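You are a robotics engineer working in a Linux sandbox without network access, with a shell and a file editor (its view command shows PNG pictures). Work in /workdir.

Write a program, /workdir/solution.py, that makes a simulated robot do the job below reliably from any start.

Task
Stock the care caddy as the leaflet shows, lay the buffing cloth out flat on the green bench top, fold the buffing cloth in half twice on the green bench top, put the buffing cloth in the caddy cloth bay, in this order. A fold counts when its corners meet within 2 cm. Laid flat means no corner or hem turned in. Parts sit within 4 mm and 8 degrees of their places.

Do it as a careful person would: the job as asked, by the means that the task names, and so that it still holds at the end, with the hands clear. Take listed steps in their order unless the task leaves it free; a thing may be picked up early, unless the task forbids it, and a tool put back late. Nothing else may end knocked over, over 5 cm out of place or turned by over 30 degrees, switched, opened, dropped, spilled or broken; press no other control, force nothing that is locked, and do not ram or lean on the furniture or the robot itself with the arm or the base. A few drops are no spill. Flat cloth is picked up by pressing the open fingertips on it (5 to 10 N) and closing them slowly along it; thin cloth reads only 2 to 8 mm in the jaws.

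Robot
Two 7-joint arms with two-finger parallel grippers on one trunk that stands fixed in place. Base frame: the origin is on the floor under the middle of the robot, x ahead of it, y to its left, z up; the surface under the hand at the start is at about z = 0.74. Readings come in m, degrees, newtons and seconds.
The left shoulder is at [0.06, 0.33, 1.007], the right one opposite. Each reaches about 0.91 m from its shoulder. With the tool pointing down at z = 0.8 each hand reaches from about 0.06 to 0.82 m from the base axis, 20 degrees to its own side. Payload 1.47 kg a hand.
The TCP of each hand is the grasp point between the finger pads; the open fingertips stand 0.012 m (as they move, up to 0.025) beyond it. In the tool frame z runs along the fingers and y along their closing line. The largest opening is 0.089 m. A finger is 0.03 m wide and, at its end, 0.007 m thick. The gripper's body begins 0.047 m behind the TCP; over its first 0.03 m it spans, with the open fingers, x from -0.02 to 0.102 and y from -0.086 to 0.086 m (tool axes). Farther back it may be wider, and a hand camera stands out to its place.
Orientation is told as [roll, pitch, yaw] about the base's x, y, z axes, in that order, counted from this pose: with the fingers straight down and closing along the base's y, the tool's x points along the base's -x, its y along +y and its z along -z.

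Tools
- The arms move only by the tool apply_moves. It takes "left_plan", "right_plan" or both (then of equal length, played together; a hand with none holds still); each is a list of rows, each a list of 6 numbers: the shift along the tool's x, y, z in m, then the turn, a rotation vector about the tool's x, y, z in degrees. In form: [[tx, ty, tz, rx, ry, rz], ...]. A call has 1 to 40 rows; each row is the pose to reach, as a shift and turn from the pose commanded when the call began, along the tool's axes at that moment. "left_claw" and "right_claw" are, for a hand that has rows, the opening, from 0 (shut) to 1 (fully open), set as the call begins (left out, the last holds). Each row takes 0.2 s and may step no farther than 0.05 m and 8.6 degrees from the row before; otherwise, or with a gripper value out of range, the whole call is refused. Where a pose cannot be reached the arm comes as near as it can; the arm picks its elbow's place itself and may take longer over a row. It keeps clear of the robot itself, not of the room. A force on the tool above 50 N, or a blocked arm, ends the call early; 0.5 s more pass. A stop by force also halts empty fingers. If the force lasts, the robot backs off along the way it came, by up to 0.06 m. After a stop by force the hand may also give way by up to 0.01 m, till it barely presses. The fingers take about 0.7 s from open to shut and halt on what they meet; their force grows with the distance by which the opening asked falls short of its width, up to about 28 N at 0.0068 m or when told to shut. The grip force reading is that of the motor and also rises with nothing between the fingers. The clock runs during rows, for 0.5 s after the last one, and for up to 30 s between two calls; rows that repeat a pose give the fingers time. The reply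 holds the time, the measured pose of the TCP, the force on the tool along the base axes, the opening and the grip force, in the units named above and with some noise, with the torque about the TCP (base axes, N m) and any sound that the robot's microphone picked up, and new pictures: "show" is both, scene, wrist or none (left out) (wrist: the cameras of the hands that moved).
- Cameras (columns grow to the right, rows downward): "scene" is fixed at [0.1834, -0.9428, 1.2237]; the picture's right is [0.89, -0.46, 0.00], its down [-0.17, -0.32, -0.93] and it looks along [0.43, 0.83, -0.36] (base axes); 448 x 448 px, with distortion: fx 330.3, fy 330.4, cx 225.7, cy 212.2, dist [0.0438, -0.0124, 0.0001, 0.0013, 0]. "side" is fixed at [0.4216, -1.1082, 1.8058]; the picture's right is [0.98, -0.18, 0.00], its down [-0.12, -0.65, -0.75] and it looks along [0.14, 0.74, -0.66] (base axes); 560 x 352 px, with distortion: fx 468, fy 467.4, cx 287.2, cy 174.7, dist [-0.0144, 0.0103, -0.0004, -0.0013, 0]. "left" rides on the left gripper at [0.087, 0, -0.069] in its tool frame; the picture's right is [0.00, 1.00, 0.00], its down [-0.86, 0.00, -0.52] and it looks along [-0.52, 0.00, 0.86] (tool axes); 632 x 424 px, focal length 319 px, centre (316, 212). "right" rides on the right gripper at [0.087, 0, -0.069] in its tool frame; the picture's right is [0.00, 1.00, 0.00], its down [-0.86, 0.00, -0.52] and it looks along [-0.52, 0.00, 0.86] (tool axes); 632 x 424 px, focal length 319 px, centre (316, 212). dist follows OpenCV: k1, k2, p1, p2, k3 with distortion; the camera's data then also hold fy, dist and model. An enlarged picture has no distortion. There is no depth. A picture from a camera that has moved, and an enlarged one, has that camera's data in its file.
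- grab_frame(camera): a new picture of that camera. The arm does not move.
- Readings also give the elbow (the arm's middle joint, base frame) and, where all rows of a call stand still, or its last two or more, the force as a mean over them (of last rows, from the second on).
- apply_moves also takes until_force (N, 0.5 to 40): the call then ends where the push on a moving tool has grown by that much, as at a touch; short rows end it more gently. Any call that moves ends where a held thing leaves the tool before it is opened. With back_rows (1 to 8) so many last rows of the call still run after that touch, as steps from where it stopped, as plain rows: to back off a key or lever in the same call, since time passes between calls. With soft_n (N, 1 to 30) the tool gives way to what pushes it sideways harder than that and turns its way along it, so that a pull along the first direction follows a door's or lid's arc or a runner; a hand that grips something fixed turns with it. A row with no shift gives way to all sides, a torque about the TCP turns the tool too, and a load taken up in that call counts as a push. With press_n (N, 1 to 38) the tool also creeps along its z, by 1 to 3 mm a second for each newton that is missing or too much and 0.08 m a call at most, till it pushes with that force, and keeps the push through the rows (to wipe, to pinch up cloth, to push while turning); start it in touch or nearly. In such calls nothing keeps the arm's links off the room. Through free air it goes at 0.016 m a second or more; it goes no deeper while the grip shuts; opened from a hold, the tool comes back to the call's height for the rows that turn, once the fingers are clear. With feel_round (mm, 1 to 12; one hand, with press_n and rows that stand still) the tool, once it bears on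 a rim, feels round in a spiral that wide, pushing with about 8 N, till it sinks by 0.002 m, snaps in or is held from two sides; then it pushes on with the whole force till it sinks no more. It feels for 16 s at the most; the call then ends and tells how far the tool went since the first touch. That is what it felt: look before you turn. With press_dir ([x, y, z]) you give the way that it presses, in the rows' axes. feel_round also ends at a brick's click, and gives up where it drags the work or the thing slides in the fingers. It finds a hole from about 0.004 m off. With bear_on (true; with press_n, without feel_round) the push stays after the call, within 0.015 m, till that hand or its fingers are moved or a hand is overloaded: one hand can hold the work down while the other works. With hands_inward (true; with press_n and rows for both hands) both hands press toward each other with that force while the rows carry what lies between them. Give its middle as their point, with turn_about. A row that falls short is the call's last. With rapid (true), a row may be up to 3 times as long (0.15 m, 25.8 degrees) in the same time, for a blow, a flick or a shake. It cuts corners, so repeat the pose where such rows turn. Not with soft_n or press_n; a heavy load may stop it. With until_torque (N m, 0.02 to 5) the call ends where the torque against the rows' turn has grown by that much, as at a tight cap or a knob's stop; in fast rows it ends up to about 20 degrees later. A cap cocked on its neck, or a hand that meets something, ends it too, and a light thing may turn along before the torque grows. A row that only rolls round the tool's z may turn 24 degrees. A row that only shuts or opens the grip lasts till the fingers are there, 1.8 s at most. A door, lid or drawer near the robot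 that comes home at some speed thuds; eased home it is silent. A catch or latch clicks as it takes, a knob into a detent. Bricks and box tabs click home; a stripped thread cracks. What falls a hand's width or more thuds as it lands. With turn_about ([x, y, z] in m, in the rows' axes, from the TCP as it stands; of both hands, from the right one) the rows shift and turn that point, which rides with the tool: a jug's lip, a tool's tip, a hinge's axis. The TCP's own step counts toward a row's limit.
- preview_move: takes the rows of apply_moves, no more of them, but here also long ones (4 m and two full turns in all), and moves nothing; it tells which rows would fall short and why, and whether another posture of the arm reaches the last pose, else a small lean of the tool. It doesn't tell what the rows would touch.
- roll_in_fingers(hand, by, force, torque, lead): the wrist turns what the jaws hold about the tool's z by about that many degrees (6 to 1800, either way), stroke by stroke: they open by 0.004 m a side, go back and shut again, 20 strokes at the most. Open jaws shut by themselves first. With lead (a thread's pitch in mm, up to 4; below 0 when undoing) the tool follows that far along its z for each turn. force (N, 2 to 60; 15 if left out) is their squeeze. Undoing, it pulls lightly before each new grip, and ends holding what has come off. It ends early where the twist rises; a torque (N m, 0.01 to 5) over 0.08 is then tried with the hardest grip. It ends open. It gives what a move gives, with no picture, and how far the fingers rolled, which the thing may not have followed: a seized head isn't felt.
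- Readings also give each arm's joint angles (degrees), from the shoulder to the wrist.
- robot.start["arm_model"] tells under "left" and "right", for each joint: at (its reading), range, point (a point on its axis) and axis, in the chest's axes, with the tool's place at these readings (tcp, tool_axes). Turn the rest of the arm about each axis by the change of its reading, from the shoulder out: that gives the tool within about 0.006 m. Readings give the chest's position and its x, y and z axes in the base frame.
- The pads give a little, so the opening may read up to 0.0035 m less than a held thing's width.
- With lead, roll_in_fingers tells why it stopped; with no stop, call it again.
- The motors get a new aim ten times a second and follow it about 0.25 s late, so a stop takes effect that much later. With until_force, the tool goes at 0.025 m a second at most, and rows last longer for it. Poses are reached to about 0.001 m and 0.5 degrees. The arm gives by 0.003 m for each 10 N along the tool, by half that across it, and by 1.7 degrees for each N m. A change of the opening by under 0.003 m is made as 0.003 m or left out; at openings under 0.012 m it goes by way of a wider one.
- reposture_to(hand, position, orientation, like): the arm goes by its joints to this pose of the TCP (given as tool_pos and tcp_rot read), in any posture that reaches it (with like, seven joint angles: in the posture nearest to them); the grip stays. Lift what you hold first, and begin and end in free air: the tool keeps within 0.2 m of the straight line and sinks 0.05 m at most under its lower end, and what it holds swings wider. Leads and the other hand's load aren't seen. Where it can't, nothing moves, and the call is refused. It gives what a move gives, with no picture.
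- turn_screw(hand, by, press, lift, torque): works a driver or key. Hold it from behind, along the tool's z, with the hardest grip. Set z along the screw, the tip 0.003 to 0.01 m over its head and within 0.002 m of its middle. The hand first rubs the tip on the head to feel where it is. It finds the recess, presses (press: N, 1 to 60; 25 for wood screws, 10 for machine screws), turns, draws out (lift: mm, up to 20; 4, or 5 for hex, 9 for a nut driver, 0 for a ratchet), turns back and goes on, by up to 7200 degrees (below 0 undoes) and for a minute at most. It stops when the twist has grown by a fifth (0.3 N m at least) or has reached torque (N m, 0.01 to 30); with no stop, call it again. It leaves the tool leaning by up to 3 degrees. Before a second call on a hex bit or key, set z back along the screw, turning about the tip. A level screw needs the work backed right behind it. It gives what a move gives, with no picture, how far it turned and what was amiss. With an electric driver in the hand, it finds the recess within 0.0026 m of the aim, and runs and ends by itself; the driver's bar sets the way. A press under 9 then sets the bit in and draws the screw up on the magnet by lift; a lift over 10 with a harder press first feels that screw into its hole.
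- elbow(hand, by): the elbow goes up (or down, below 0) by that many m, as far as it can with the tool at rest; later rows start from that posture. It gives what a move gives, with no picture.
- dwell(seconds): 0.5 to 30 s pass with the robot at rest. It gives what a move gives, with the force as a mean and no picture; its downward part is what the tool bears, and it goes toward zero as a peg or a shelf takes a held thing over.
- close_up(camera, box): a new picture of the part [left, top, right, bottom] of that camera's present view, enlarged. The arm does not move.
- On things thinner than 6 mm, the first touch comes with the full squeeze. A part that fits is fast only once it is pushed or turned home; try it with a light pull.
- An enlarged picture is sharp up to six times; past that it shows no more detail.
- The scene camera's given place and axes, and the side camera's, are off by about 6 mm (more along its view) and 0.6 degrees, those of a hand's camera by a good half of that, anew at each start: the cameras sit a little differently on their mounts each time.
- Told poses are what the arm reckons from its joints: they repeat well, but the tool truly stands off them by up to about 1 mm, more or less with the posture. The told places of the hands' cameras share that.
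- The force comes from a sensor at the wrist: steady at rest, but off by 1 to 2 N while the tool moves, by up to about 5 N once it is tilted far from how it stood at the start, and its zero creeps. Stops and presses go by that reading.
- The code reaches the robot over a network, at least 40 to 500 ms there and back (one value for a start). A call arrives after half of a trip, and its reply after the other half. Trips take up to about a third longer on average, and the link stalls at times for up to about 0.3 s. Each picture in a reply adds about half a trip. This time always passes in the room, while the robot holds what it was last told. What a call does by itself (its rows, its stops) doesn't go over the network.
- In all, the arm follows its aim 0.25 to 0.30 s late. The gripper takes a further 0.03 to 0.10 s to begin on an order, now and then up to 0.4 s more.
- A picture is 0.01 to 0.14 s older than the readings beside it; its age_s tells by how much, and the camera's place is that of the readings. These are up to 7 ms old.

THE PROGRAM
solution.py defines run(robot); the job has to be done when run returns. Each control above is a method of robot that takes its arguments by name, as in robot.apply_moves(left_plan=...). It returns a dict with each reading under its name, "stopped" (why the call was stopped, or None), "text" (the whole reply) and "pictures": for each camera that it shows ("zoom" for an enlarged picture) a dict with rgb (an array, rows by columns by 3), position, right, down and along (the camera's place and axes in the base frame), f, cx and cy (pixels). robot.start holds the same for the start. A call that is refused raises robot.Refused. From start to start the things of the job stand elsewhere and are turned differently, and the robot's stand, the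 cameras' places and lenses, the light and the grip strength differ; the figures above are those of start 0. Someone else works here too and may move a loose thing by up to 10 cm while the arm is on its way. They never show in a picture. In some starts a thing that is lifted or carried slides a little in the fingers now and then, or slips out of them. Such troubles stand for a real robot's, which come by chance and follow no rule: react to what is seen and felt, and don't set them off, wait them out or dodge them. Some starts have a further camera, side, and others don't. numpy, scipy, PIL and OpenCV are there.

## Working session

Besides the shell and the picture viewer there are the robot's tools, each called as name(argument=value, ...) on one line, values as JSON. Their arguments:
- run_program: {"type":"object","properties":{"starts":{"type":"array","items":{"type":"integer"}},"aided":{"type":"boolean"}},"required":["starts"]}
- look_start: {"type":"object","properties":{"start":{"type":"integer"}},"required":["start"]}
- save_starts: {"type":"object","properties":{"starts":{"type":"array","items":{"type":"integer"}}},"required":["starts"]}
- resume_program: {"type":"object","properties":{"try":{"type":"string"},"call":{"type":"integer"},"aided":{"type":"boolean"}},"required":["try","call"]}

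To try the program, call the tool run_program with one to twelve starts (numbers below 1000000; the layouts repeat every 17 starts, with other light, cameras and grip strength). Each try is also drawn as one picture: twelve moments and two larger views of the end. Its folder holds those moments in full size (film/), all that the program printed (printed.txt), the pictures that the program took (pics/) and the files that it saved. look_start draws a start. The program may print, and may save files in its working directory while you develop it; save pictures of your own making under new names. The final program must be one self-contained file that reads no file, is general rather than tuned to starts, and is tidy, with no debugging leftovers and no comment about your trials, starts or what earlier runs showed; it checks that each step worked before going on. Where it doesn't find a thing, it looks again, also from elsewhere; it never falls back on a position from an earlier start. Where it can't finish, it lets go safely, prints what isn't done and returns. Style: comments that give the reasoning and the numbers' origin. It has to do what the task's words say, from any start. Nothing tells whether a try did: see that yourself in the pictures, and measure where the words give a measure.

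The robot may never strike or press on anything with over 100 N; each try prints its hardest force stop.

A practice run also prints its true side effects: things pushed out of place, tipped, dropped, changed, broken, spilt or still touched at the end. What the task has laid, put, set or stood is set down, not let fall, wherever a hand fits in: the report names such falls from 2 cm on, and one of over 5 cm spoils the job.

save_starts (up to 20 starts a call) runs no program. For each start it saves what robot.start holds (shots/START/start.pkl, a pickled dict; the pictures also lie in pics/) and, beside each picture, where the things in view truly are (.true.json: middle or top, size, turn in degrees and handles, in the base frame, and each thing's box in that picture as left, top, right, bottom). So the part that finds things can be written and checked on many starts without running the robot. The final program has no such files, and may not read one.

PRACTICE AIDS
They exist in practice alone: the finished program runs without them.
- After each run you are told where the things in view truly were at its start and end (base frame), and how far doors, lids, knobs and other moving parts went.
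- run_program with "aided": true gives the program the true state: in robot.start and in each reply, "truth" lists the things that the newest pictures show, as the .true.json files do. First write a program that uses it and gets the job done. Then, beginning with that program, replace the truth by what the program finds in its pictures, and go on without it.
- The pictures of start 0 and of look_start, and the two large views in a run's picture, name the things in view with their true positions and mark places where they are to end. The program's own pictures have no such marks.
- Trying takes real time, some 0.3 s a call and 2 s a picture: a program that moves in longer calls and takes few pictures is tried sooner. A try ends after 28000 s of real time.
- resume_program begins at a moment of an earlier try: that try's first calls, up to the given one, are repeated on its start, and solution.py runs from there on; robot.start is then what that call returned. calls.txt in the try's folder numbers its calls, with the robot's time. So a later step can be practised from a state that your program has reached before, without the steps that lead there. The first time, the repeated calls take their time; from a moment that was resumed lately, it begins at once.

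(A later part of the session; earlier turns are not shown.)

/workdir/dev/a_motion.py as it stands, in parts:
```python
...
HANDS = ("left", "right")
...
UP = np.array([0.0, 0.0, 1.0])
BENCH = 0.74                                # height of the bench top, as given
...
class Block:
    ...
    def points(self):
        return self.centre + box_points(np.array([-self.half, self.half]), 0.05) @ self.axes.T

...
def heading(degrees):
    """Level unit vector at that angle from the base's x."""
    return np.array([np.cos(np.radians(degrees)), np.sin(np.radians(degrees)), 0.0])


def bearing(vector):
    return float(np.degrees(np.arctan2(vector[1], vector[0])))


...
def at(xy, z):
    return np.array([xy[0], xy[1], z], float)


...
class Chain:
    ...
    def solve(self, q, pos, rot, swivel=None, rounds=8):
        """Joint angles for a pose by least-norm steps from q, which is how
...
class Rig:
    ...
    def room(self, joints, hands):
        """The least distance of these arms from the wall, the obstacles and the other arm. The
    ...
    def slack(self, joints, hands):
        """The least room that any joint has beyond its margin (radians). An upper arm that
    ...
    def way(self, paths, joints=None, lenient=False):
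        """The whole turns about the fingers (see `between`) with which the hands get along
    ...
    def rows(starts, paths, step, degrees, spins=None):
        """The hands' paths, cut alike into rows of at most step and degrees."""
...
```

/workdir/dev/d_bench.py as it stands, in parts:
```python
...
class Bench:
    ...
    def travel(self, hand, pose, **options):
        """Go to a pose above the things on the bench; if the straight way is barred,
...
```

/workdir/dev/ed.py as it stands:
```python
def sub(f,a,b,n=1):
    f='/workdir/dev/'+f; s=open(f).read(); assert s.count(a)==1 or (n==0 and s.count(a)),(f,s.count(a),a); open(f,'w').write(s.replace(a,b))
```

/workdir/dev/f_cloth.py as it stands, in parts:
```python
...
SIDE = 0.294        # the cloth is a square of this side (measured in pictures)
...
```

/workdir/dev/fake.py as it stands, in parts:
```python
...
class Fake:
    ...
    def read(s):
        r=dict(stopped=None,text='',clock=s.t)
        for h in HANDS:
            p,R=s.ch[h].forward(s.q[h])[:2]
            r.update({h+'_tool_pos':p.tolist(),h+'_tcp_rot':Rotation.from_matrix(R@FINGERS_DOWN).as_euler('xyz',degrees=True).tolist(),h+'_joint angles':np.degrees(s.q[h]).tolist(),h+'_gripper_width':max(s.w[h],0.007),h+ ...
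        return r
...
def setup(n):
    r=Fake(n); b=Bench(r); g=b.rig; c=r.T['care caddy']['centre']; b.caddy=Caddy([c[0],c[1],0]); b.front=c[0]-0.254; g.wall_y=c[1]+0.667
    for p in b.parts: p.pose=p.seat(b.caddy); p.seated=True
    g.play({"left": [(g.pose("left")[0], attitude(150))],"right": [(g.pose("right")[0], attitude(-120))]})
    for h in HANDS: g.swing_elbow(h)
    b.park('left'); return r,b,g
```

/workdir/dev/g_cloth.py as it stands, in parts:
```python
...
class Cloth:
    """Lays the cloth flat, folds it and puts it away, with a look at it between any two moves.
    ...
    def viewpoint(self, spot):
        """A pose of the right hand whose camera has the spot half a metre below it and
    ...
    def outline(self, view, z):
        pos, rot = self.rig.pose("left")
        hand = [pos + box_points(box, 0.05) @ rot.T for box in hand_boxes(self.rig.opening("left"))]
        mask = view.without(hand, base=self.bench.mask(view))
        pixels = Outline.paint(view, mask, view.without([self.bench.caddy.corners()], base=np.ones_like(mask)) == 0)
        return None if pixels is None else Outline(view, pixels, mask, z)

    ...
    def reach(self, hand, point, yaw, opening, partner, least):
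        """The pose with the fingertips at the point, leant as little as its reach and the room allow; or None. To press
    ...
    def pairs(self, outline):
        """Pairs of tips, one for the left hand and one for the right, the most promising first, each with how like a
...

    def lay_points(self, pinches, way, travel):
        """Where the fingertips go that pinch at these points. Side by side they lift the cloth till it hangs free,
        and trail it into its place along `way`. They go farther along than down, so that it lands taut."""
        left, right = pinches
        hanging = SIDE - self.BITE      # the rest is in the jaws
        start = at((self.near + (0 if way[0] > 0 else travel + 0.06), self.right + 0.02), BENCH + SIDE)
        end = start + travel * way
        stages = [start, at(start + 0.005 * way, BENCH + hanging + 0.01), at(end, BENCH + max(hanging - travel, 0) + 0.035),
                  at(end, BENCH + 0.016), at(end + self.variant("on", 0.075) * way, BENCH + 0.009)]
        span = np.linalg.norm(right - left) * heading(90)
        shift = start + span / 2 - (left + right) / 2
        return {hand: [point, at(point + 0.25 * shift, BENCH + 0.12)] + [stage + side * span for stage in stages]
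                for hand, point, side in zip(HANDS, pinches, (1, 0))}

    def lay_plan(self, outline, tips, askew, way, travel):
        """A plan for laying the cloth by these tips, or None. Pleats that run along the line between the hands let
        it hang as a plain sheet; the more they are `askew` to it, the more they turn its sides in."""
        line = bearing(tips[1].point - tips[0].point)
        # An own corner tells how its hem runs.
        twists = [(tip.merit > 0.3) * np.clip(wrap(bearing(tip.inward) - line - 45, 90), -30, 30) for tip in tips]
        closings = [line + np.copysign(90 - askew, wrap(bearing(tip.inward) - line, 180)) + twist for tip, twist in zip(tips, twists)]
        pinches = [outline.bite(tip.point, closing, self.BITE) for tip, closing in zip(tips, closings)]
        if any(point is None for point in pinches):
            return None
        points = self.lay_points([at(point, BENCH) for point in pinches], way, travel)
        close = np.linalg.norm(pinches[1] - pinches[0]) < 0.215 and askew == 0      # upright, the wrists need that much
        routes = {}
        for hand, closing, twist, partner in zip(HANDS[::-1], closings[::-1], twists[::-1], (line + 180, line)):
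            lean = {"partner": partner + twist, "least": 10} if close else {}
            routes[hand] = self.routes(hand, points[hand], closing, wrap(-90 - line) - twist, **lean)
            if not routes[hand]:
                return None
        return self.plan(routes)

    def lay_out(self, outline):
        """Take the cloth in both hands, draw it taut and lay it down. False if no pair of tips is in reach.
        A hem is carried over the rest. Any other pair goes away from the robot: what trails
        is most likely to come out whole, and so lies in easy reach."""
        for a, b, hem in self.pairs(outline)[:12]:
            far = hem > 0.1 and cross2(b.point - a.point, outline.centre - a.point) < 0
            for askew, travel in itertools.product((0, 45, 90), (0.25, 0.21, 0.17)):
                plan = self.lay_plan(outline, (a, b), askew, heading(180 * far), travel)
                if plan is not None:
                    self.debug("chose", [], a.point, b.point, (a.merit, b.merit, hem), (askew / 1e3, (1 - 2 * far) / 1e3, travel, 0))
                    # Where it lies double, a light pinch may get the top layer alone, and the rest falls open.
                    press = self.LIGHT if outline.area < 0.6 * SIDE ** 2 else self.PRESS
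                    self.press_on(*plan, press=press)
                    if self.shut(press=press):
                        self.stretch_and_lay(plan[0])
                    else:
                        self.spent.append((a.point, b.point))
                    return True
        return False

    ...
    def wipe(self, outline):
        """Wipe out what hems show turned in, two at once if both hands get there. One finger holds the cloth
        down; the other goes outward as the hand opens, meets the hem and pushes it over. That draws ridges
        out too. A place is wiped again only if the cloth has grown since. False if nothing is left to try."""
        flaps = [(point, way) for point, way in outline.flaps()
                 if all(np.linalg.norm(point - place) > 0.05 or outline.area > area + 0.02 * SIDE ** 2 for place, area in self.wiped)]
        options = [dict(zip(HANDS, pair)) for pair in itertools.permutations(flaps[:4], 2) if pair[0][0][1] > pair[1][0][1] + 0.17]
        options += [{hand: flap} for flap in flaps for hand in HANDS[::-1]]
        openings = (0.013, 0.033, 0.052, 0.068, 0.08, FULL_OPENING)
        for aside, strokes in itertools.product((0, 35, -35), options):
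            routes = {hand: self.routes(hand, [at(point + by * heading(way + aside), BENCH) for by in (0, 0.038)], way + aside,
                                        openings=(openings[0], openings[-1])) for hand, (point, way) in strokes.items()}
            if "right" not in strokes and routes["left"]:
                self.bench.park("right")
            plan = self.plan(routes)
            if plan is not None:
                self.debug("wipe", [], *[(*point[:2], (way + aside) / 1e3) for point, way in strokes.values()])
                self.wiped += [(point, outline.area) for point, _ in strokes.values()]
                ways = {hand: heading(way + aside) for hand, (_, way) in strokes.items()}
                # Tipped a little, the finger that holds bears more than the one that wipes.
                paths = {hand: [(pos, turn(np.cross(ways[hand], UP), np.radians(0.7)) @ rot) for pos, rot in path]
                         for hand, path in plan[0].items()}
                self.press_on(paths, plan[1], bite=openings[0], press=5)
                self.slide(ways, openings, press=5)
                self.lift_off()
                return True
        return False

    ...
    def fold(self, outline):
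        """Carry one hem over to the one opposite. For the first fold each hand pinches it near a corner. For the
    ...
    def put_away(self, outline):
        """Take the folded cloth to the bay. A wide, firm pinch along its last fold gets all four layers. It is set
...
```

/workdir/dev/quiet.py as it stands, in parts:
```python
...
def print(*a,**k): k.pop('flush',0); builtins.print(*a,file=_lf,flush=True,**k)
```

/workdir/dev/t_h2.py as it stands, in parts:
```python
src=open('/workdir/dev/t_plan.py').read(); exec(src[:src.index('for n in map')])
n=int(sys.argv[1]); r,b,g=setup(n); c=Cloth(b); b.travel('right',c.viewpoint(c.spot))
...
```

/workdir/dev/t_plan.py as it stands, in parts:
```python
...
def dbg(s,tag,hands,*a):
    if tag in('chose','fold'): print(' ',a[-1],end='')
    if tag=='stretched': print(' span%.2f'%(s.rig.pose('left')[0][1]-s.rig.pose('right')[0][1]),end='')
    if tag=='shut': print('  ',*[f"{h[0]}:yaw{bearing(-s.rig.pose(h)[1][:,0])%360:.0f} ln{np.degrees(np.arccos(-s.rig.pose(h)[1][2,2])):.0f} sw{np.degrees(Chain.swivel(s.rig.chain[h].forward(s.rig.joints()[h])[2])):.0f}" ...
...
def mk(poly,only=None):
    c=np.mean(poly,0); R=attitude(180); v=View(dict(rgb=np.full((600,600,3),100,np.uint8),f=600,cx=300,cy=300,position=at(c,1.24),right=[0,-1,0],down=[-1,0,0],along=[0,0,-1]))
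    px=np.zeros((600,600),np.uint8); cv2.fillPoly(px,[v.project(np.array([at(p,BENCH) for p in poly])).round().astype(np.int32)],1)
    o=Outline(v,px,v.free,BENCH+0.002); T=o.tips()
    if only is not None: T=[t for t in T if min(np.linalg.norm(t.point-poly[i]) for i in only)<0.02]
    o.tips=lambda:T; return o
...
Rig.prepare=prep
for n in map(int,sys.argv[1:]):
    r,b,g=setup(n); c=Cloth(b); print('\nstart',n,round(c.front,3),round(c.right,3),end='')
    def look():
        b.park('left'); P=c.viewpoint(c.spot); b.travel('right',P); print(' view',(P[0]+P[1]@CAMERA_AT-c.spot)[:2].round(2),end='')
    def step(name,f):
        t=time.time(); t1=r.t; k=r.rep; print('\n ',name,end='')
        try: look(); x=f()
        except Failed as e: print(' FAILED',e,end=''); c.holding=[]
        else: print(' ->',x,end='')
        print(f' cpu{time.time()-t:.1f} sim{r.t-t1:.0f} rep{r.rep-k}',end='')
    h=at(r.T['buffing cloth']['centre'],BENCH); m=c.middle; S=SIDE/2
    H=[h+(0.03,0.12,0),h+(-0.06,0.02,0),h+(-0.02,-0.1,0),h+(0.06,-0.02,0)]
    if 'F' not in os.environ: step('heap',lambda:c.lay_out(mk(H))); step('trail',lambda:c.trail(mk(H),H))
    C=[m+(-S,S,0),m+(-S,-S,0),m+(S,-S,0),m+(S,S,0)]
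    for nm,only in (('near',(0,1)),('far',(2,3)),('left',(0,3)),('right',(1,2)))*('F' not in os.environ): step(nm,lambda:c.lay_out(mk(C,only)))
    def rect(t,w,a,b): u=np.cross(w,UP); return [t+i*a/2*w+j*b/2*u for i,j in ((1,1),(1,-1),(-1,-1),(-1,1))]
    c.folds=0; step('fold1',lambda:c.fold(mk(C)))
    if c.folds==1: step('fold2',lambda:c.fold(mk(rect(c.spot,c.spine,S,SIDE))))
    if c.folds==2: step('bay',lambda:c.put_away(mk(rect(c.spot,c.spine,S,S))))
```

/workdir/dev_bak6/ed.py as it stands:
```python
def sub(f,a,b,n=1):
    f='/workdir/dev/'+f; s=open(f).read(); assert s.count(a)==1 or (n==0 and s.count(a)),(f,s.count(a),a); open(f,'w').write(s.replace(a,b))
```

View /workdir/v/a.png

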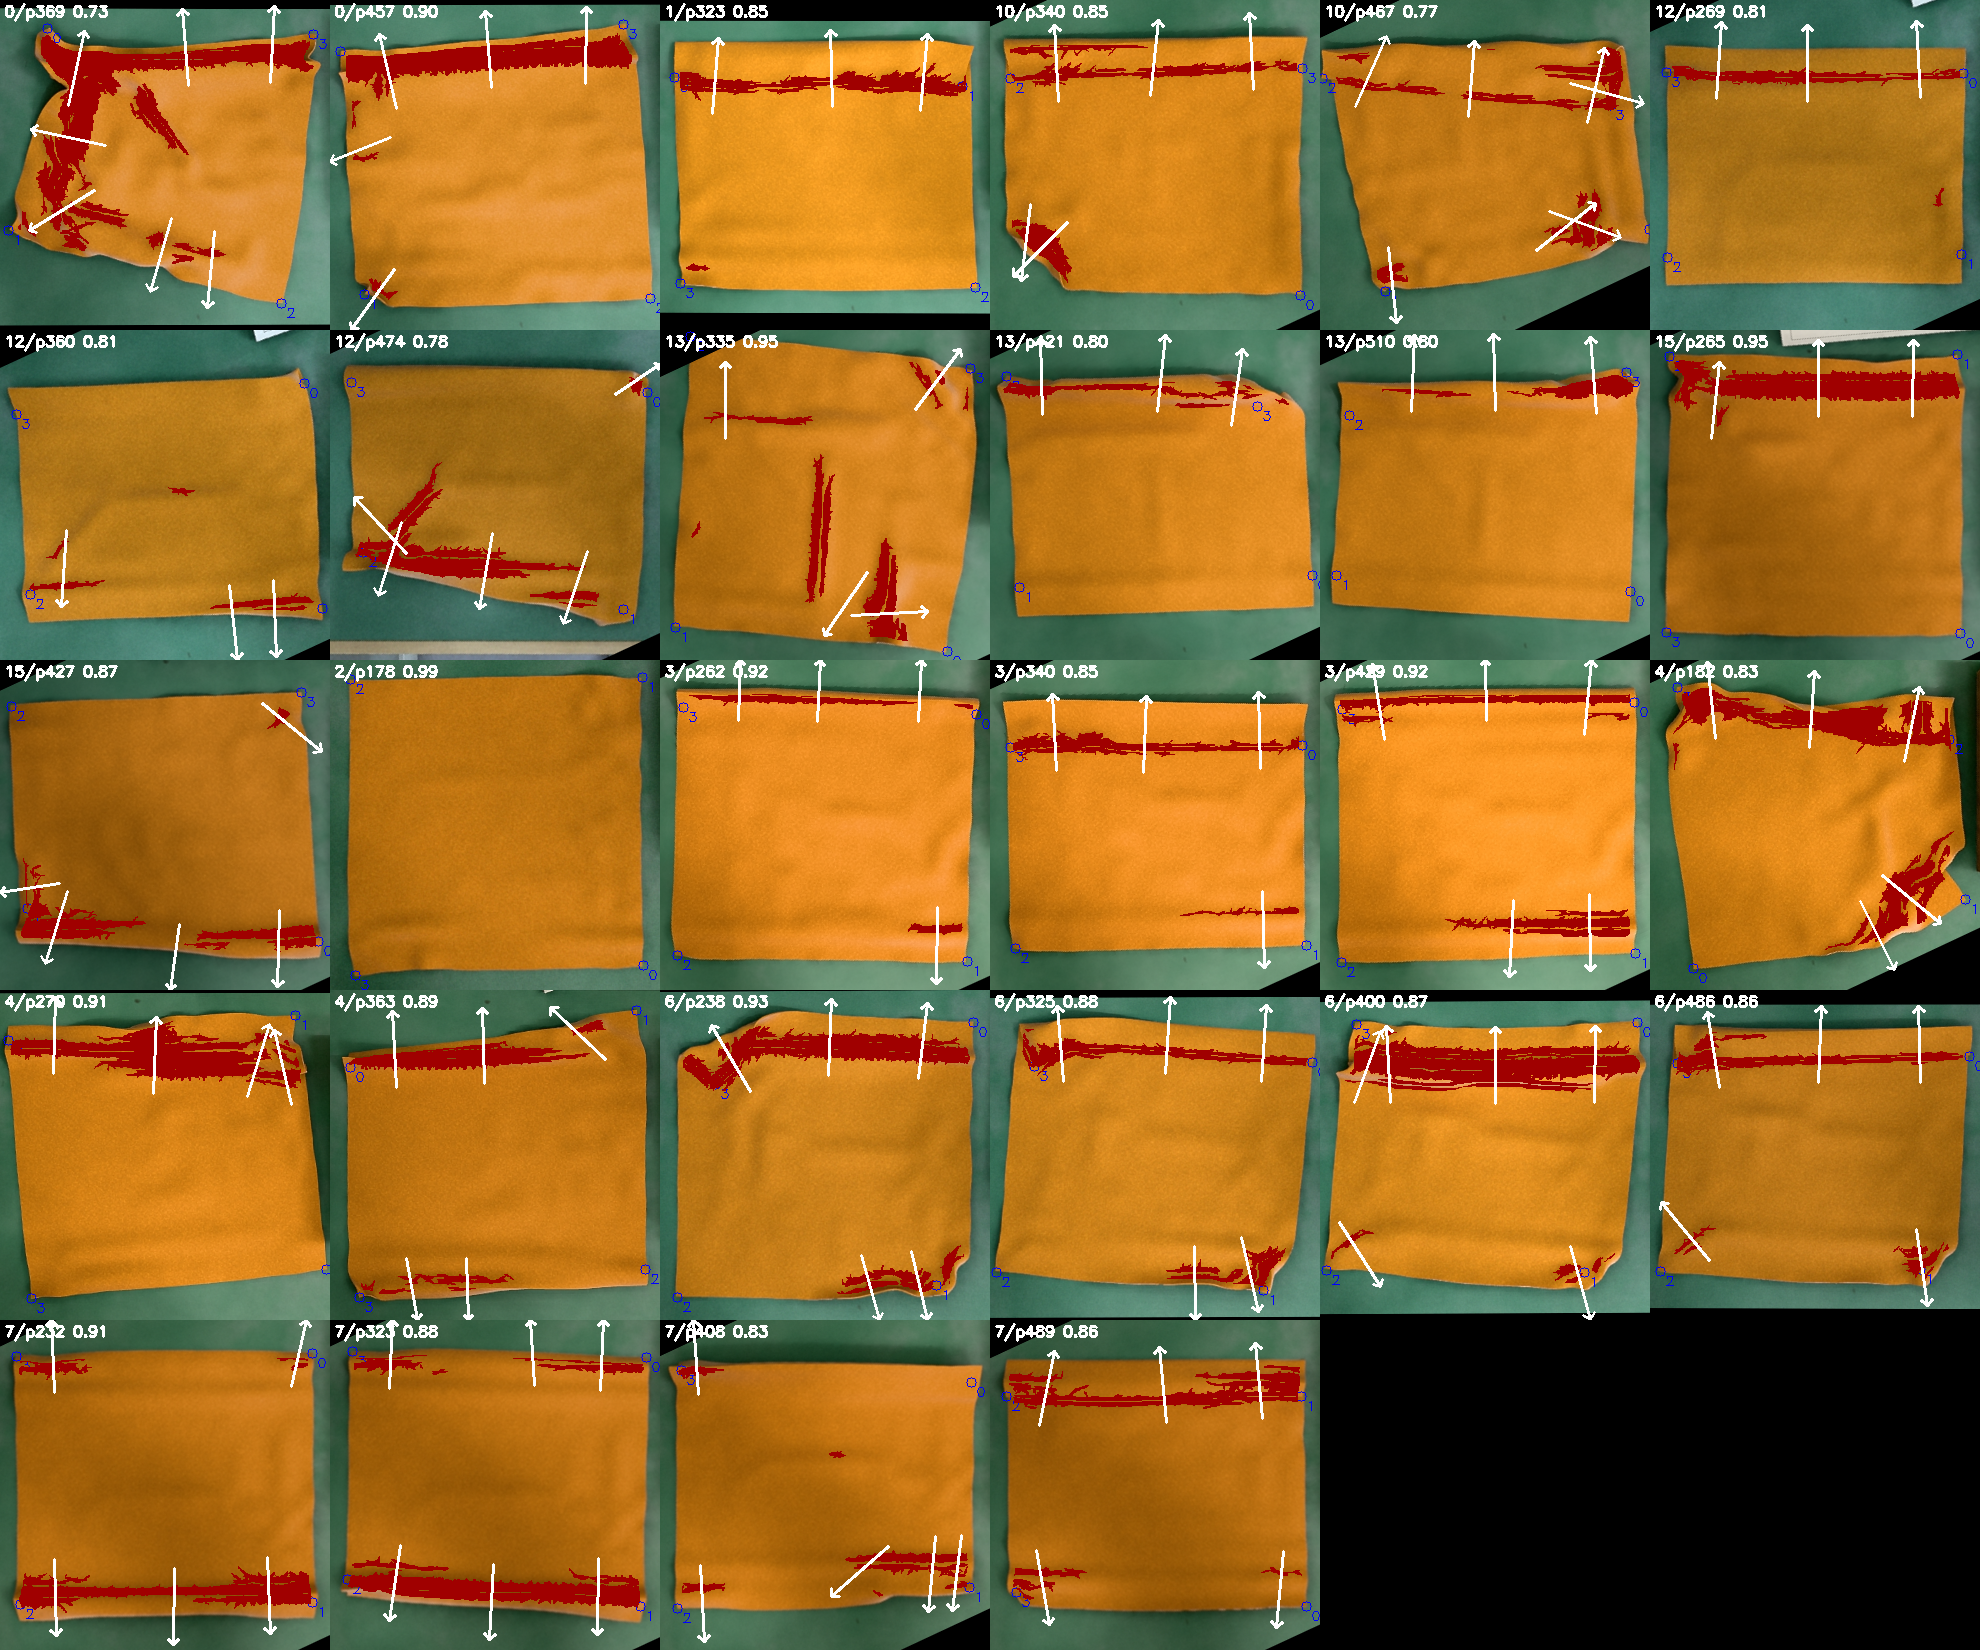

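```bash
cd /workdir && python3 - <<'EOF'
exec(open('/workdir/dev/ed.py').read())
sub('g_cloth.py','''        out too. A place is wiped again only if the cloth has grown since. False if nothing is left to try."""
        flaps = [(point, way) for point, way in outline.flaps()
                 if all(np.linalg.norm(point - place) > 0.05 or outline.area > area + 0.02 * SIDE ** 2 for place, area in self.wiped)]
''','''        out too. False if nothing shows but where it was wiped in vain, or if it was twice in a row."""
        vain = [places for places, area in self.wiped if outline.area < area + 0.015 * SIDE ** 2]
        flaps = [(point, way) for point, way in outline.flaps()
                 if len(vain) < 2 and all(np.linalg.norm(point - place) > 0.05 for place in sum(vain, []))]
''')
sub('g_cloth.py','''self.wiped += [(point, outline.area) for point, _ in strokes.values()]''','''self.wiped.append(([point for point, _ in strokes.values()], outline.area))''')
s=open('/workdir/dev/t_plan.py').read()
s=s[:s.index("    C=[m+(-S,S,0)")]+'''    C=[m+(-S,S,0),m+(-S,-S,0),m+(S,-S,0),m+(S,S,0)]
    for nm,only in (('near',(0,1)),('far',(2,3)))*('F' not in os.environ): step(nm,lambda:c.lay_out(mk(C,only)))
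    def rect(t,w,a,b): u=np.cross(w,UP); return [t+i*a/2*w+j*b/2*u for i,j in ((1,1),(1,-1),(-1,-1),(-1,1))]
    def wp(fl):
        o=mk(C); o.flaps=lambda:fl; c.wiped=[]; return c.wipe(o)
    if 'F' not in os.environ:
        step('wipefar',lambda:wp([(m+(S-0.08,s*(S-0.04),0),0) for s in (1,-1)]))
        step('wipenear',lambda:wp([(m+(-S+0.06,s*(S-0.04),0),180) for s in (1,-1)]))
        for i in range(4): step('wipec%d'%i,lambda:wp([(m+0.72*(C[i]-m),bearing(C[i]-m))]))
    c.folds=0; step('fold1',lambda:c.fold(mk(C)))
    if c.folds==1: step('fold2',lambda:c.fold(mk(rect(c.spot,c.spine,S,SIDE))))
    if c.folds==2: step('bay',lambda:c.put_away(mk(rect(c.spot,c.spine,S,S))))
'''
s=s.replace("if tag in('chose','fold'): print(' ',a[-1],end='')","if tag in('chose','fold','away','wipe'): print(' ',*[(np.array(x)*1e3).round().astype(int).tolist() for x in (a if tag=='wipe' else a[-1:])],end='')")
s=s.replace("print('\\nstart',n,round(c.front,3),round(c.right,3),end='')","print('\\nstart',n,round(c.front,3),round(c.right,3),b.leaflet,end='')")
open('/workdir/dev/t_plan.py','w').write(s)
EOF
nproc; for s in 0 1 2 5 7 8 10 11 12 15 16 3; do (OMP_NUM_THREADS=1 python3 dev/t_plan.py $s > /tmp/pl$s.txt 2>&1 &) ; done; sleep 150; cat /tmp/pl{0,10,15,12}.txt | cut -c1-200
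```

```text
2

start 0 0.278 0.014 [ 0.762 -0.12   0.247]
  heap view [-0.02 -0.01] -> False cpu30.3 sim2 rep0
  trail view [-0.02 -0.01]Traceback (most recent call last):
  File "/workdir/dev/t_plan.py", line 39, in <module>
    if 'F' not in os.environ: step('heap',lambda:c.lay_out(mk(H))); step('trail',lambda:c.trail(mk(H),H))
                                                                    ~~~~^^^^^^^^^^^^^^^^^^^^^^^^^^^^^^^^^
  File "/workdir/dev/t_plan.py", line 33, in step
    try: look(); x=f()
                   ~^^
  File "/workdir/dev/t_plan.py", line 39, in <lambda>
    if 'F' not in os.environ: step('heap',lambda:c.lay_out(mk(H))); step('trail',lambda:c.trail(mk(H),H))
                                                                                        ~~~~~~~^^^^^^^^^
TypeError: Cloth.trail() takes 2 positional arguments but 3 were given

start 10 0.428 0.014 [ 0.885 -0.14   0.232]
  heap view [-0.02 -0.01] -> False cpu34.1 sim3 rep0
  trail view [-0.02 -0.01]Traceback (most recent call last):
  File "/workdir/dev/t_plan.py", line 39, in <module>
    if 'F' not in os.environ: step('heap',lambda:c.lay_out(mk(H))); step('trail',lambda:c.trail(mk(H),H))
                                                                    ~~~~^^^^^^^^^^^^^^^^^^^^^^^^^^^^^^^^^
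  File "/workdir/dev/t_plan.py", line 33, in step
    try: look(); x=f()
                   ~^^
  File "/workdir/dev/t_plan.py", line 39, in <lambda>
    if 'F' not in os.environ: step('heap',lambda:c.lay_out(mk(H))); step('trail',lambda:c.trail(mk(H),H))
                                                                                        ~~~~~~~^^^^^^^^^
TypeError: Cloth.trail() takes 2 positional arguments but 3 were given

start 15 0.228 0.064 [0.654 0.028 0.105]
  heap view [ 0.06 -0.05] -> False cpu21.4 sim3 rep0
  trail view [ 0.06 -0.05]Traceback (most recent call last):
  File "/workdir/dev/t_plan.py", line 39, in <module>
    if 'F' not in os.environ: step('heap',lambda:c.lay_out(mk(H))); step('trail',lambda:c.trail(mk(H),H))
                                                                    ~~~~^^^^^^^^^^^^^^^^^^^^^^^^^^^^^^^^^
  File "/workdir/dev/t_plan.py", line 33, in step
    try: look(); x=f()
                   ~^^
  File "/workdir/dev/t_plan.py", line 39, in <lambda>
    if 'F' not in os.environ: step('heap',lambda:c.lay_out(mk(H))); step('trail',lambda:c.trail(mk(H),H))
                                                                                        ~~~~~~~^^^^^^^^^
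TypeError: Cloth.trail() takes 2 positional arguments but 3 were given

start 12 0.278 0.214 [0.72  0.064 0.314]
  heap view [-0.02 -0.17] -> False cpu37.2 sim2 rep0
  trail view [-0.02 -0.17]Traceback (most recent call last):
  File "/workdir/dev/t_plan.py", line 39, in <module>
    if 'F' not in os.environ: step('heap',lambda:c.lay_out(mk(H))); step('trail',lambda:c.trail(mk(H),H))
                                                                    ~~~~^^^^^^^^^^^^^^^^^^^^^^^^^^^^^^^^^
  File "/workdir/dev/t_plan.py", line 33, in step
    try: look(); x=f()
                   ~^^
  File "/workdir/dev/t_plan.py", line 39, in <lambda>
    if 'F' not in os.environ: step('heap',lambda:c.lay_out(mk(H))); step('trail',lambda:c.trail(mk(H),H))
                                                                                        ~~~~~~~^^^^^^^^^
TypeError: Cloth.trail() takes 2 positional arguments but 3 were given
```

```bash
cd /workdir && sed -i 's/c.trail(mk(H),H)/c.trail(mk(H))/' dev/t_plan.py && cat > /tmp/d1.py <<'EOF'
s=open('/workdir/dev/t_plan.py').read(); exec(s[:s.index('for n in map')])
r,b,g=setup(0); c=Cloth(b); m=c.middle; S=SIDE/2
C=[m+(-S,S,0),m+(-S,-S,0),m+(S,-S,0),m+(S,S,0)]
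P=c.lay_points([C[0]+(0.03,-0.02,0),C[1]+(0.03,0.02,0)],heading(0),0.25)
for h in HANDS:
    for p in P[h]: 
        t=time.time(); x=c.reach(h,p,90 if h=='left' else 270,0.02,None,0); print(h,p,x is not None,round(time.time()-t,3))
print(r.T['buffing cloth']['centre'])
h=at(r.T['buffing cloth']['centre'],BENCH); H=[h+(0.03,0.12,0),h+(-0.06,0.02,0),h+(-0.02,-0.1,0),h+(0.06,-0.02,0)]
o=mk(H); print([(a.point,bb.point) for a,bb,_ in c.pairs(o)])
b.travel('right',c.viewpoint(c.spot))
print(c.lay_out(mk(C,(0,1))))
EOF
python3 /tmp/d1.py
```

```text
left [0.348 0.288 0.74 ] True 0.009
left [0.34  0.288 0.86 ] True 0.009
left [0.318 0.288 1.034] True 0.01
left [0.323 0.288 0.999] True 0.01
left [0.568 0.288 0.775] True 0.007
left [0.568 0.288 0.756] True 0.007
left [0.643 0.288 0.749] True 0.007
right [0.348 0.034 0.74 ] True 0.006
right [0.34  0.034 0.86 ] True 0.006
right [0.318 0.034 1.034] True 0.005
right [0.323 0.034 0.999] True 0.005
right [0.568 0.034 0.775] True 0.006
right [0.568 0.034 0.756] True 0.007
right [0.643 0.034 0.749] True 0.007
[0.529, 0.203, 0.759]
[(array([0.559, 0.322, 0.742]), array([0.51 , 0.103, 0.742]))]
  [0, 1, 250, 0]   r:yaw270 ln0 sw-0 l:yaw270 ln0 sw-30 span0.28True
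```

```bash
cd /workdir && cat > /tmp/d1.py <<'EOF'
s=open('/workdir/dev/t_plan.py').read(); exec(s[:s.index('for n in map')])
r,b,g=setup(0); c=Cloth(b); m=c.middle; S=SIDE/2
h=at(r.T['buffing cloth']['centre'],BENCH); H=[h+(0.03,0.12,0),h+(-0.06,0.02,0),h+(-0.02,-0.1,0),h+(0.06,-0.02,0)]
o=mk(H); a,bb,_=c.pairs(o)[0]
b.travel('right',c.viewpoint(c.spot))
_r=c.routes
def rr(hand,points,*a,**k):
    x=_r(hand,points,*a,**k); print('   ',hand,points[0],np.round(a),k,len(x)); return x
c.routes=rr
_f=g.follow
def ff(J,rows,**k):
    x=_f(J,rows,**k)
    if x is None:
        for i,ps in enumerate(zip(*rows.values())):
            J=dict(J,**{h:g.chain[h].solve(J[h],*p) for h,p in zip(rows,ps)})
            if any(q is None for q in J.values()): print('      unreach',i); break
            if g.slack(J,rows)<0 or g.room(J,rows)<0.008: print('      ',i,[p[0] for p in ps],round(g.slack(J,rows),2),round(g.room(J,rows),4)); break
    return x
g.follow=ff
for askew in (0,45,90):
    t=time.time(); print(askew,c.lay_plan(o,(a,bb),askew,heading(0),0.25) is not None,time.time()-t)
EOF
python3 /tmp/d1.py | cut -c1-200 | awk 'NR<70'
```

```text
    right [0.53  0.152 0.74 ] [-163.  -17.] {'partner': np.float64(107.2036275439583), 'least': 10} 2
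    left [0.54  0.254 0.74 ] [-193.   13.] {'partner': np.float64(-102.7963724560417), 'least': 10} 2
0 False 0.6340913772583008
    right [0.527 0.141 0.74 ] [-118.  -17.] {} 2
    left [0.536 0.275 0.74 ] [-148.   13.] {} 1
45 False 0.3911726474761963
    right [0.51  0.149 0.74 ] [-73. -17.] {} 1
    left [0.549 0.279 0.74 ] [-103.   13.] {} 1
90 False 0.3009152412414551
```

```bash
cd /workdir && sed -i "s/if 'F' not in os.environ: step('heap',lambda:c.lay_out(mk(H))); step/if 'F' not in os.environ: step/" dev/t_plan.py && export OMP_NUM_THREADS=1; (python3 dev/t_plan.py 0 10 11 > /tmp/pa.txt 2>&1 &  python3 dev/t_plan.py 15 12 7 > /tmp/pb.txt 2>&1; wait); cat /tmp/pa.txt /tmp/pb.txt | cut -c1-200
```

```text
start 0 0.278 0.014 [ 0.762 -0.12   0.247]
  trail view [-0.02 -0.01]   l:yaw180 ln0 sw-44 -> None cpu0.6 sim26 rep1
  near view [0.06 0.03]  [0, 1, 250, 0]   r:yaw270 ln0 sw-0 l:yaw270 ln0 sw-30 span0.28 -> True cpu1.0 sim37 rep3
  far view [0.06 0.  ]  [0, -1, 250, 0]   r:yaw270 ln0 sw5 l:yaw270 ln0 sw-38 span0.27 -> True cpu1.2 sim36 rep1
  wipefar view [0.06 0.  ]  [532, 268, 0] [532, 54, 0] -> True cpu0.4 sim28 rep1
  wipenear view [0.06 0.  ]  [378, 268, 180] [378, 54, 180] -> True cpu0.4 sim26 rep0
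  wipec0 view [0.06 0.  ]  [359, 267, 135] -> True cpu0.4 sim26 rep0
  wipec1 view [0.06 0.  ]  [359, 55, -135] -> True cpu0.2 sim25 rep2
  wipec2 view [0.06 0.  ]  [571, 55, -45] -> True cpu0.2 sim18 rep0
  wipec3 view [0.06 0.  ]  [571, 267, 45] -> True cpu1.0 sim23 rep1
  fold1 view [0.06 0.03]  [0, 2]   r:yaw270 ln0 sw-1 l:yaw270 ln0 sw-28 -> None cpu0.7 sim41 rep5
  fold2 view [-0.02 -0.01]  [-90, 1]   l:yaw180 ln0 sw-32 -> None cpu0.8 sim36 rep2
  bay view [ 0.06 -0.  ]  [180, 0]   r:yaw180 ln0 sw-2 -> None cpu0.3 sim38 rep2
start 10 0.428 0.014 [ 0.885 -0.14   0.232]
  trail view [-0.02 -0.01]   l:yaw180 ln0 sw-37 -> None cpu0.6 sim26 rep0
  near view [-0.03  0.  ]  [0, 1, 250, 0]   r:yaw270 ln0 sw-0 l:yaw270 ln0 sw-31 span0.28 -> True cpu1.6 sim36 rep2
  far view [-0.03  0.  ]  [0, -1, 250, 0]   r:yaw270 ln30 sw-16 l:yaw270 ln0 sw-45 span0.27 -> True cpu2.7 sim42 rep4
  wipefar view [-0.03  0.  ]  [682, 268, 0] [682, 54, 0] -> True cpu1.9 sim34 rep4
  wipenear view [-0.03  0.  ]  [528, 268, 180] [528, 54, 180] -> True cpu0.6 sim34 rep4
  wipec0 view [-0.03  0.  ]  [509, 267, 135] -> True cpu0.8 sim30 rep2
  wipec1   BOXED right
 view [-0.03  0.  ]  [509, 55, -135] -> True cpu0.4 sim26 rep2
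  wipec2 view [-0.03  0.  ]  [721, 55, -45] -> True cpu0.7 sim20 rep1
  wipec3 view [-0.03  0.  ]  [721, 267, 45] -> True cpu0.9 sim23 rep1
  fold1   BOXED right
 view [-0.03  0.  ]  [0, 2]   r:yaw270 ln0 sw0 l:yaw270 ln0 sw-32 -> None cpu1.2 sim46 rep6
  fold2 view [-0.02 -0.01]  [-90, 1]   l:yaw180 ln0 sw-37 -> None cpu0.8 sim35 rep1
  bay view [-0.03  0.  ]  [180, 0]   r:yaw180 ln10 sw3 -> None cpu0.7 sim40 rep3
start 11 0.378 0.114 [0.837 0.076 0.247]
  trail view [-0.02 -0.09]   l:yaw180 ln0 sw-36 -> None cpu0.7 sim25 rep0
  near view [-0.02 -0.01]  [0, 1, 250, 0]   r:yaw270 ln0 sw-0 l:yaw270 ln0 sw-48 span0.28 -> True cpu1.4 sim36 rep2
  far view [-0.02 -0.01]  [0, -1, 250, 0]   r:yaw270 ln30 sw-11 l:yaw270 ln0 sw-44 span0.27 -> True cpu2.6 sim33 rep0
  wipefar view [-0.02 -0.01]  [632, 368, 0] [632, 154, 0] -> True cpu1.5 sim29 rep2
  wipenear view [-0.02 -0.01]  [478, 368, 180] [478, 154, 180] -> True cpu0.6 sim29 rep2
  wipec0 view [-0.02 -0.01]  [459, 367, 135] -> True cpu1.1 sim27 rep1
  wipec1   BOXED right
 view [-0.02 -0.01]  [459, 155, -135] -> True cpu0.4 sim26 rep2
  wipec2 view [-0.02 -0.01]  [671, 155, -45] -> True cpu0.7 sim18 rep0
  wipec3 view [-0.02 -0.01]  [671, 367, 45] -> True cpu0.9 sim24 rep1
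  fold1 view [-0.02 -0.01]  [0, 2]   r:yaw270 ln0 sw0 l:yaw270 ln0 sw-24 -> None cpu0.9 sim38 rep3
  fold2 view [-0.02 -0.09]  [-90, 1]   l:yaw180 ln0 sw-34 -> None cpu0.9 sim34 rep1
  bay   BOXED right
 view [-0.02 -0.01]  [180, 0]   r:yaw180 ln20 sw8 -> None cpu0.9 sim42 rep3
start 15 0.228 0.064 [0.654 0.028 0.105]
  trail view [ 0.06 -0.05]   l:yaw180 ln0 sw-43 -> None cpu0.5 sim28 rep2
  near view [ 0.06 -0.08]  [0, 1, 210, 0]   r:yaw270 ln0 sw-0 l:yaw270 ln0 sw-28 span0.27 -> True cpu2.0 sim39 rep4
  far view [-0.02 -0.01]  [0, -1, 250, 0]   r:yaw270 ln0 sw5 l:yaw270 ln0 sw-33 span0.27 -> True cpu1.2 sim37 rep2
  wipefar view [-0.02 -0.01]  [504, 318, 0] [504, 104, 0] -> True cpu0.5 sim27 rep1
  wipenear view [-0.02 -0.01]  [350, 318, 180] [350, 104, 180] -> True cpu0.5 sim27 rep1
  wipec0 view [-0.02 -0.01]  [331, 317, 135] -> True cpu0.5 sim27 rep1
  wipec1   BOXED right
 view [-0.02 -0.01]  [331, 105, -135] -> True cpu0.6 sim26 rep2
  wipec2 view [-0.02 -0.01]  [543, 105, -45] -> True cpu0.3 sim18 rep0
  wipec3 view [-0.02 -0.01]  [543, 317, 45] -> True cpu1.1 sim25 rep2
  fold1 view [ 0.06 -0.08]  [180, 2]   r:yaw270 ln0 sw-0 l:yaw270 ln0 sw-32 -> None cpu1.6 sim41 rep5
  fold2 view [-0.02 -0.01]  [-90, 1]   l:yaw180 ln0 sw-32 -> None cpu0.4 sim35 rep2
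  bay view [0.06 0.  ]  [180, 0]   r:yaw180 ln0 sw0 -> None cpu0.7 sim39 rep2
start 12 0.278 0.214 [0.72  0.064 0.314]
  trail view [-0.02 -0.17]   l:yaw180 ln0 sw-40 -> None cpu1.6 sim24 rep0
  near view [ 0.06 -0.13] -> False cpu7.9 sim6 rep0
  far view [ 0.06 -0.13]  [0, -1, 250, 0]   r:yaw270 ln20 sw-8 l:yaw270 ln0 sw-47 span0.28 -> True cpu2.4 sim28 rep1
  wipefar view [-0.11 -0.13]  [532, 468, 0] [532, 254, 0] -> True cpu1.5 sim29 rep2
  wipenear view [-0.11 -0.13]  [378, 468, 180] [378, 254, 180] -> True cpu1.4 sim29 rep2
  wipec0 view [-0.02 -0.09]  [359, 467, 135] -> True cpu1.3 sim33 rep4
  wipec1   BOXED right
   BOXED right
 view [ 0.06 -0.13]  [359, 255, -135] -> True cpu1.2 sim27 rep2
  wipec2 view [ 0.06 -0.13]  [571, 255, -45] -> True cpu1.4 sim18 rep0
  wipec3 view [ 0.06 -0.13]  [571, 467, 45] -> True cpu1.6 sim23 rep1
  fold1 view [ 0.06 -0.13]  [0, 2]   r:yaw270 ln0 sw0 l:yaw270 ln0 sw-33 -> None cpu1.6 sim39 rep4
  fold2 view [-0.02 -0.09]  [-90, 1]   l:yaw180 ln0 sw-35 -> None cpu0.8 sim34 rep1
  bay   BOXED right
   BOXED right
 view [-0.02 -0.01]  [180, 0]   r:yaw180 ln30 sw13 -> None cpu1.1 sim41 rep2
start 7 0.278 0.114 [ 0.745 -0.06  -0.007]
  trail view [-0.02 -0.01]   l:yaw180 ln0 sw-35 -> None cpu0.6 sim29 rep2
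  near view [ 0.06 -0.05]  [0, 1, 250, 0]   r:yaw270 ln0 sw0 l:yaw270 ln0 sw-30 span0.28 -> True cpu1.1 sim35 rep2
  far view [ 0.06 -0.05]  [0, -1, 250, 0]   r:yaw270 ln0 sw3 l:yaw270 ln0 sw-46 span0.27 -> True cpu1.6 sim37 rep2
  wipefar view [ 0.06 -0.05]  [532, 368, 0] [532, 154, 0] -> True cpu0.5 sim25 rep0
  wipenear view [ 0.06 -0.05]  [378, 368, 180] [378, 154, 180] -> True cpu0.7 sim29 rep2
  wipec0 view [-0.02 -0.01]  [359, 367, 135] -> True cpu0.9 sim27 rep1
  wipec1   BOXED right
 view [ 0.06 -0.05]  [359, 155, -135] -> True cpu0.5 sim26 rep2
  wipec2 view [ 0.06 -0.05]  [571, 155, -45] -> True cpu0.4 sim18 rep0
  wipec3 view [ 0.06 -0.05]  [571, 367, 45] -> True cpu1.3 sim22 rep1
  fold1 view [ 0.06 -0.05]  [0, 2]   r:yaw270 ln0 sw0 l:yaw270 ln0 sw-28 -> None cpu0.8 sim39 rep4
  fold2 view [-0.02 -0.01]  [-90, 1]   l:yaw180 ln0 sw-38 -> None cpu0.7 sim36 rep2
  bay   BOXED right
 view [-0.03  0.  ]  [180, 0]   r:yaw180 ln0 sw-5 -> None cpu0.5 sim40 rep2
```

```bash
cd /workdir && cat > /tmp/d1.py <<'EOF'
s=open('/workdir/dev/t_plan.py').read(); exec(s[:s.index('for n in map')])
r,b,g=setup(int(sys.argv[1])); c=Cloth(b); m=c.middle; S=SIDE/2
C=[m+(-S,S,0),m+(-S,-S,0),m+(S,-S,0),m+(S,S,0)]
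o=mk(C,(0,1)); a,bb,_=c.pairs(o)[0]
b.travel('right',c.viewpoint(c.spot))
_r=c.routes
def rr(hand,points,*a,**k):
    x=_r(hand,points,*a,**k); print('   ',hand,points[0],np.round(a),k,len(x),[[round(np.degrees(np.arccos(-p[1][2,2]))) for p in path] for path in x]); 
    if not x: print([[c.reach(hand,p,y,0.02,None,0) is not None for p in points] for y in (90,270)],points)
    return x
c.routes=rr
_f=g.follow
def ff(J,rows,**k):
    x=_f(J,rows,**k)
    if x is None:
        for i,ps in enumerate(zip(*rows.values())):
            J=dict(J,**{h:g.chain[h].solve(J[h],*p) for h,p in zip(rows,ps)})
            if any(q is None for q in J.values()): print('      unreach',i); break
            if g.slack(J,rows)<0 or g.room(J,rows)<0.008: print('      ',i,[p[0] for p in ps],round(g.slack(J,rows),2),round(g.room(J,rows),4)); break
    return x
g.follow=ff
for tr in (0.25,0.17):
    t=time.time(); print(tr,c.lay_plan(o,(a,bb),0,heading(0),tr) is not None,time.time()-t)
EOF
python3 /tmp/d1.py 12 | cut -c1-300 | awk 'NR<50'
```

```text
    right [0.352 0.23  0.74 ] [-180.   -0.] {} 1 [[0, 0, 0, 0, 0, 10, 10, 40]]
    left [0.352 0.491 0.74 ] [-0.  0.] {} 1 [[0, 0, 0, 0, 0, 0, 0, 0]]
       1 [array([0.352, 0.23 , 0.765]), array([0.352, 0.491, 0.765])] -0.14 0.0601
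       7 [array([0.318, 0.234, 1.059]), array([0.318, 0.495, 1.059])] 0.38 0.0024
       1 [array([0.352, 0.23 , 0.765]), array([0.352, 0.491, 0.765])] -0.14 0.0601
       7 [array([0.318, 0.234, 1.059]), array([0.318, 0.495, 1.059])] 0.38 0.0023
       1 [array([0.352, 0.23 , 0.765]), array([0.352, 0.491, 0.765])] -0.14 0.0601
       0 [array([0.352, 0.23 , 0.825]), array([0.352, 0.491, 0.825])] -0.02 0.0615
       7 [array([0.318, 0.234, 1.059]), array([0.318, 0.495, 1.059])] 0.38 0.0023
       1 [array([0.352, 0.23 , 0.765]), array([0.352, 0.491, 0.765])] -0.14 0.0601
       0 [array([0.352, 0.23 , 0.825]), array([0.352, 0.491, 0.825])] -0.02 0.0615
       0 [array([0.352, 0.23 , 0.825]), array([0.352, 0.491, 0.825])] -0.02 0.0615
       12 [array([0.484, 0.237, 0.876]), array([0.486, 0.495, 0.874])] -0.07 0.0575
       0 [array([0.352, 0.23 , 0.825]), array([0.352, 0.491, 0.825])] -0.02 0.0615
       12 [array([0.484, 0.237, 0.876]), array([0.486, 0.495, 0.874])] -0.07 0.0575
       12 [array([0.484, 0.237, 0.876]), array([0.486, 0.495, 0.874])] -0.07 0.0575
       12 [array([0.484, 0.237, 0.876]), array([0.486, 0.495, 0.874])] -0.07 0.0575
0.25 False 0.9253687858581543
    right [0.352 0.23  0.74 ] [-180.   -0.] {} 1 [[0, 0, 0, 0, 0, 0, 0, 10]]
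    left [0.352 0.491 0.74 ] [-0.  0.] {} 1 [[0, 0, 0, 0, 0, 0, 0, 0]]
       1 [array([0.352, 0.23 , 0.765]), array([0.352, 0.491, 0.765])] -0.14 0.0601
       7 [array([0.318, 0.234, 1.059]), array([0.318, 0.495, 1.059])] 0.38 0.0024
       1 [array([0.352, 0.23 , 0.765]), array([0.352, 0.491, 0.765])] -0.14 0.0601
       7 [array([0.318, 0.234, 1.059]), array([0.318, 0.495, 1.059])] 0.38 0.0023
       1 [array([0.352, 0.23 , 0.765]), array([0.352, 0.491, 0.765])] -0.14 0.0601
       0 [array([0.352, 0.23 , 0.825]), array([0.352, 0.491, 0.825])] -0.02 0.0615
       7 [array([0.318, 0.234, 1.059]), array([0.318, 0.495, 1.059])] 0.38 0.0023
       1 [array([0.352, 0.23 , 0.765]), array([0.352, 0.491, 0.765])] -0.14 0.0601
       0 [array([0.352, 0.23 , 0.825]), array([0.352, 0.491, 0.825])] -0.02 0.0615
       0 [array([0.352, 0.23 , 0.825]), array([0.352, 0.491, 0.825])] -0.02 0.0615
       12 [array([0.488, 0.234, 0.879]), array([0.488, 0.495, 0.879])] -0.07 0.0575
       0 [array([0.352, 0.23 , 0.825]), array([0.352, 0.491, 0.825])] -0.02 0.0615
       12 [array([0.488, 0.234, 0.879]), array([0.488, 0.495, 0.879])] -0.07 0.0575
       12 [array([0.488, 0.234, 0.879]), array([0.488, 0.495, 0.879])] -0.07 0.0575
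       12 [array([0.488, 0.234, 0.879]), array([0.488, 0.495, 0.879])] -0.07 0.0575
0.17 False 0.730595588684082
```

```bash
cd /workdir && cat > /tmp/d2.py <<'EOF'
s=open('/workdir/dev/t_plan.py').read(); exec(s[:s.index('for n in map')])
r,b,g=setup(int(sys.argv[1])); c=Cloth(b); m=c.middle; S=SIDE/2
C=[m+(-S,S,0),m+(-S,-S,0),m+(S,-S,0),m+(S,S,0)]
o=mk(C,(0,1)); a,bb,_=c.pairs(o)[0]
b.travel('right',c.viewpoint(c.spot)); n0,r0=c.near,c.right
for dx in (0,0.02,0.04,0.06):
    for dy in (0,-0.01,-0.02):
        c.near,c.right=n0+dx,r0+dy
        print(dx,dy,[c.lay_plan(o,(a,bb),0,heading(0),tr) is not None for tr in (0.25,0.21)])
EOF
python3 /tmp/d2.py 12
```

```text
0 0 [False, False]
0 -0.01 [False, True]
0 -0.02 [False, False]
0.02 0 [False, True]
0.02 -0.01 [False, True]
0.02 -0.02 [False, True]
0.04 0 [False, False]
0.04 -0.01 [False, False]
0.04 -0.02 [False, False]
0.06 0 [False, False]
0.06 -0.01 [False, False]
0.06 -0.02 [False, False]
```

```bash
cd /workdir && python3 - <<'EOF'
exec(open('/workdir/dev/ed.py').read())
sub('g_cloth.py','''    def lay_points(self, pinches, way, travel):
        """Where the fingertips go that pinch at these points. Side by side they lift the cloth till it hangs free,
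        and trail it into its place along `way`. They go farther along than down, so that it lands taut."""
        left, right = pinches
        hanging = SIDE - self.BITE      # the rest is in the jaws
        start = at((self.near + (0 if way[0] > 0 else travel + 0.06), self.right + 0.02), BENCH + SIDE)
''','''    def lay_points(self, pinches, way, back, travel):
        """Where the fingertips go that pinch at these points. Side by side they lift the cloth till it hangs free,
        and trail it along `way` into its place, or so far `back` of that. A `travel` as long as what hangs lands it taut."""
        left, right = pinches
        hanging = SIDE - self.BITE      # the rest is in the jaws
        start = at((self.near + back + (0 if way[0] > 0 else travel + 0.06), self.right + 0.015), BENCH + hanging + 0.028)
''')
sub('g_cloth.py','''    def lay_plan(self, outline, tips, askew, way, travel):''','''    def lay_plan(self, outline, tips, askew, *course):''')
sub('g_cloth.py','''for point in pinches], way, travel)''','''for point in pinches], *course)''')
sub('g_cloth.py','''            for askew, travel in itertools.product((0, 45, 90), (0.25, 0.21, 0.17)):
                plan = self.lay_plan(outline, (a, b), askew, heading(180 * far), travel)
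''','''            for askew, (back, travel) in itertools.product((0, 45, 90), ((0, 0.25), (0, 0.22), (0.02, 0.2), (0.03, 0.16))):
                plan = self.lay_plan(outline, (a, b), askew, heading(180 * far), back, travel)
''')
EOF
sed -i 's/heading(0),tr)/heading(0),0,tr)/' /tmp/d2.py;  python3 /tmp/d2.py 12; python3 dev/t_plan.py 12 15| head -22 | cut -c1-200
```

```text
0 0 [False, False]
0 -0.01 [False, True]
0 -0.02 [False, True]
0.02 0 [False, True]
0.02 -0.01 [False, True]
0.02 -0.02 [False, True]
0.04 0 [False, True]
0.04 -0.01 [False, False]
0.04 -0.02 [False, False]
0.06 0 [False, False]
0.06 -0.01 [False, False]
0.06 -0.02 [False, False]

start 12 0.278 0.214 [0.72  0.064 0.314]
  trail view [-0.02 -0.17]   l:yaw180 ln0 sw-40 -> None cpu1.6 sim24 rep0
  near view [ 0.06 -0.13]  [0, 1, 220, 0]   r:yaw270 ln0 sw-0 l:yaw270 ln0 sw0 span0.28 -> True cpu4.3 sim53 rep11
  far view [ 0.06 -0.13]  [0, -1, 250, 0]   r:yaw270 ln20 sw-6 l:yaw270 ln0 sw-38 span0.27 -> True cpu2.7 sim35 rep1
  wipefar view [-0.02 -0.09]  [532, 468, 0] [532, 254, 0] -> True cpu1.1 sim27 rep1
  wipenear view [-0.11 -0.13]  [378, 468, 180] [378, 254, 180] -> True cpu1.6 sim30 rep2
  wipec0 view [-0.02 -0.09]  [359, 467, 135] -> True cpu1.5 sim33 rep4
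  wipec1   BOXED right
   BOXED right
   BOXED right
 view [ 0.06 -0.13]  [359, 255, -135] -> True cpu1.5 sim28 rep2
  wipec2 view [ 0.06 -0.13]  [571, 255, -45] -> True cpu1.7 sim18 rep0
  wipec3 view [ 0.06 -0.13]  [571, 467, 45] -> True cpu2.0 sim23 rep1
  fold1 view [ 0.06 -0.13]  [0, 2]   r:yaw270 ln0 sw0 l:yaw270 ln0 sw-33 -> None cpu1.9 sim39 rep4
  fold2 view [-0.02 -0.09]  [-90, 1]   l:yaw180 ln0 sw-35 -> None cpu0.9 sim34 rep1
  bay   BOXED right
   BOXED right
 view [-0.02 -0.01]  [180, 0]   r:yaw180 ln30 sw13 -> None cpu1.3 sim41 rep2
start 15 0.228 0.064 [0.654 0.028 0.105]
  trail view [ 0.06 -0.05]   l:yaw180 ln0 sw-43 -> None cpu0.6 sim28 rep2
  near view [ 0.06 -0.08]  [0, 1, 220, 0]   r:yaw270 ln0 sw-0 l:yaw270 ln0 sw-28 span0.27 -> True cpu2.6 sim41 rep5
```

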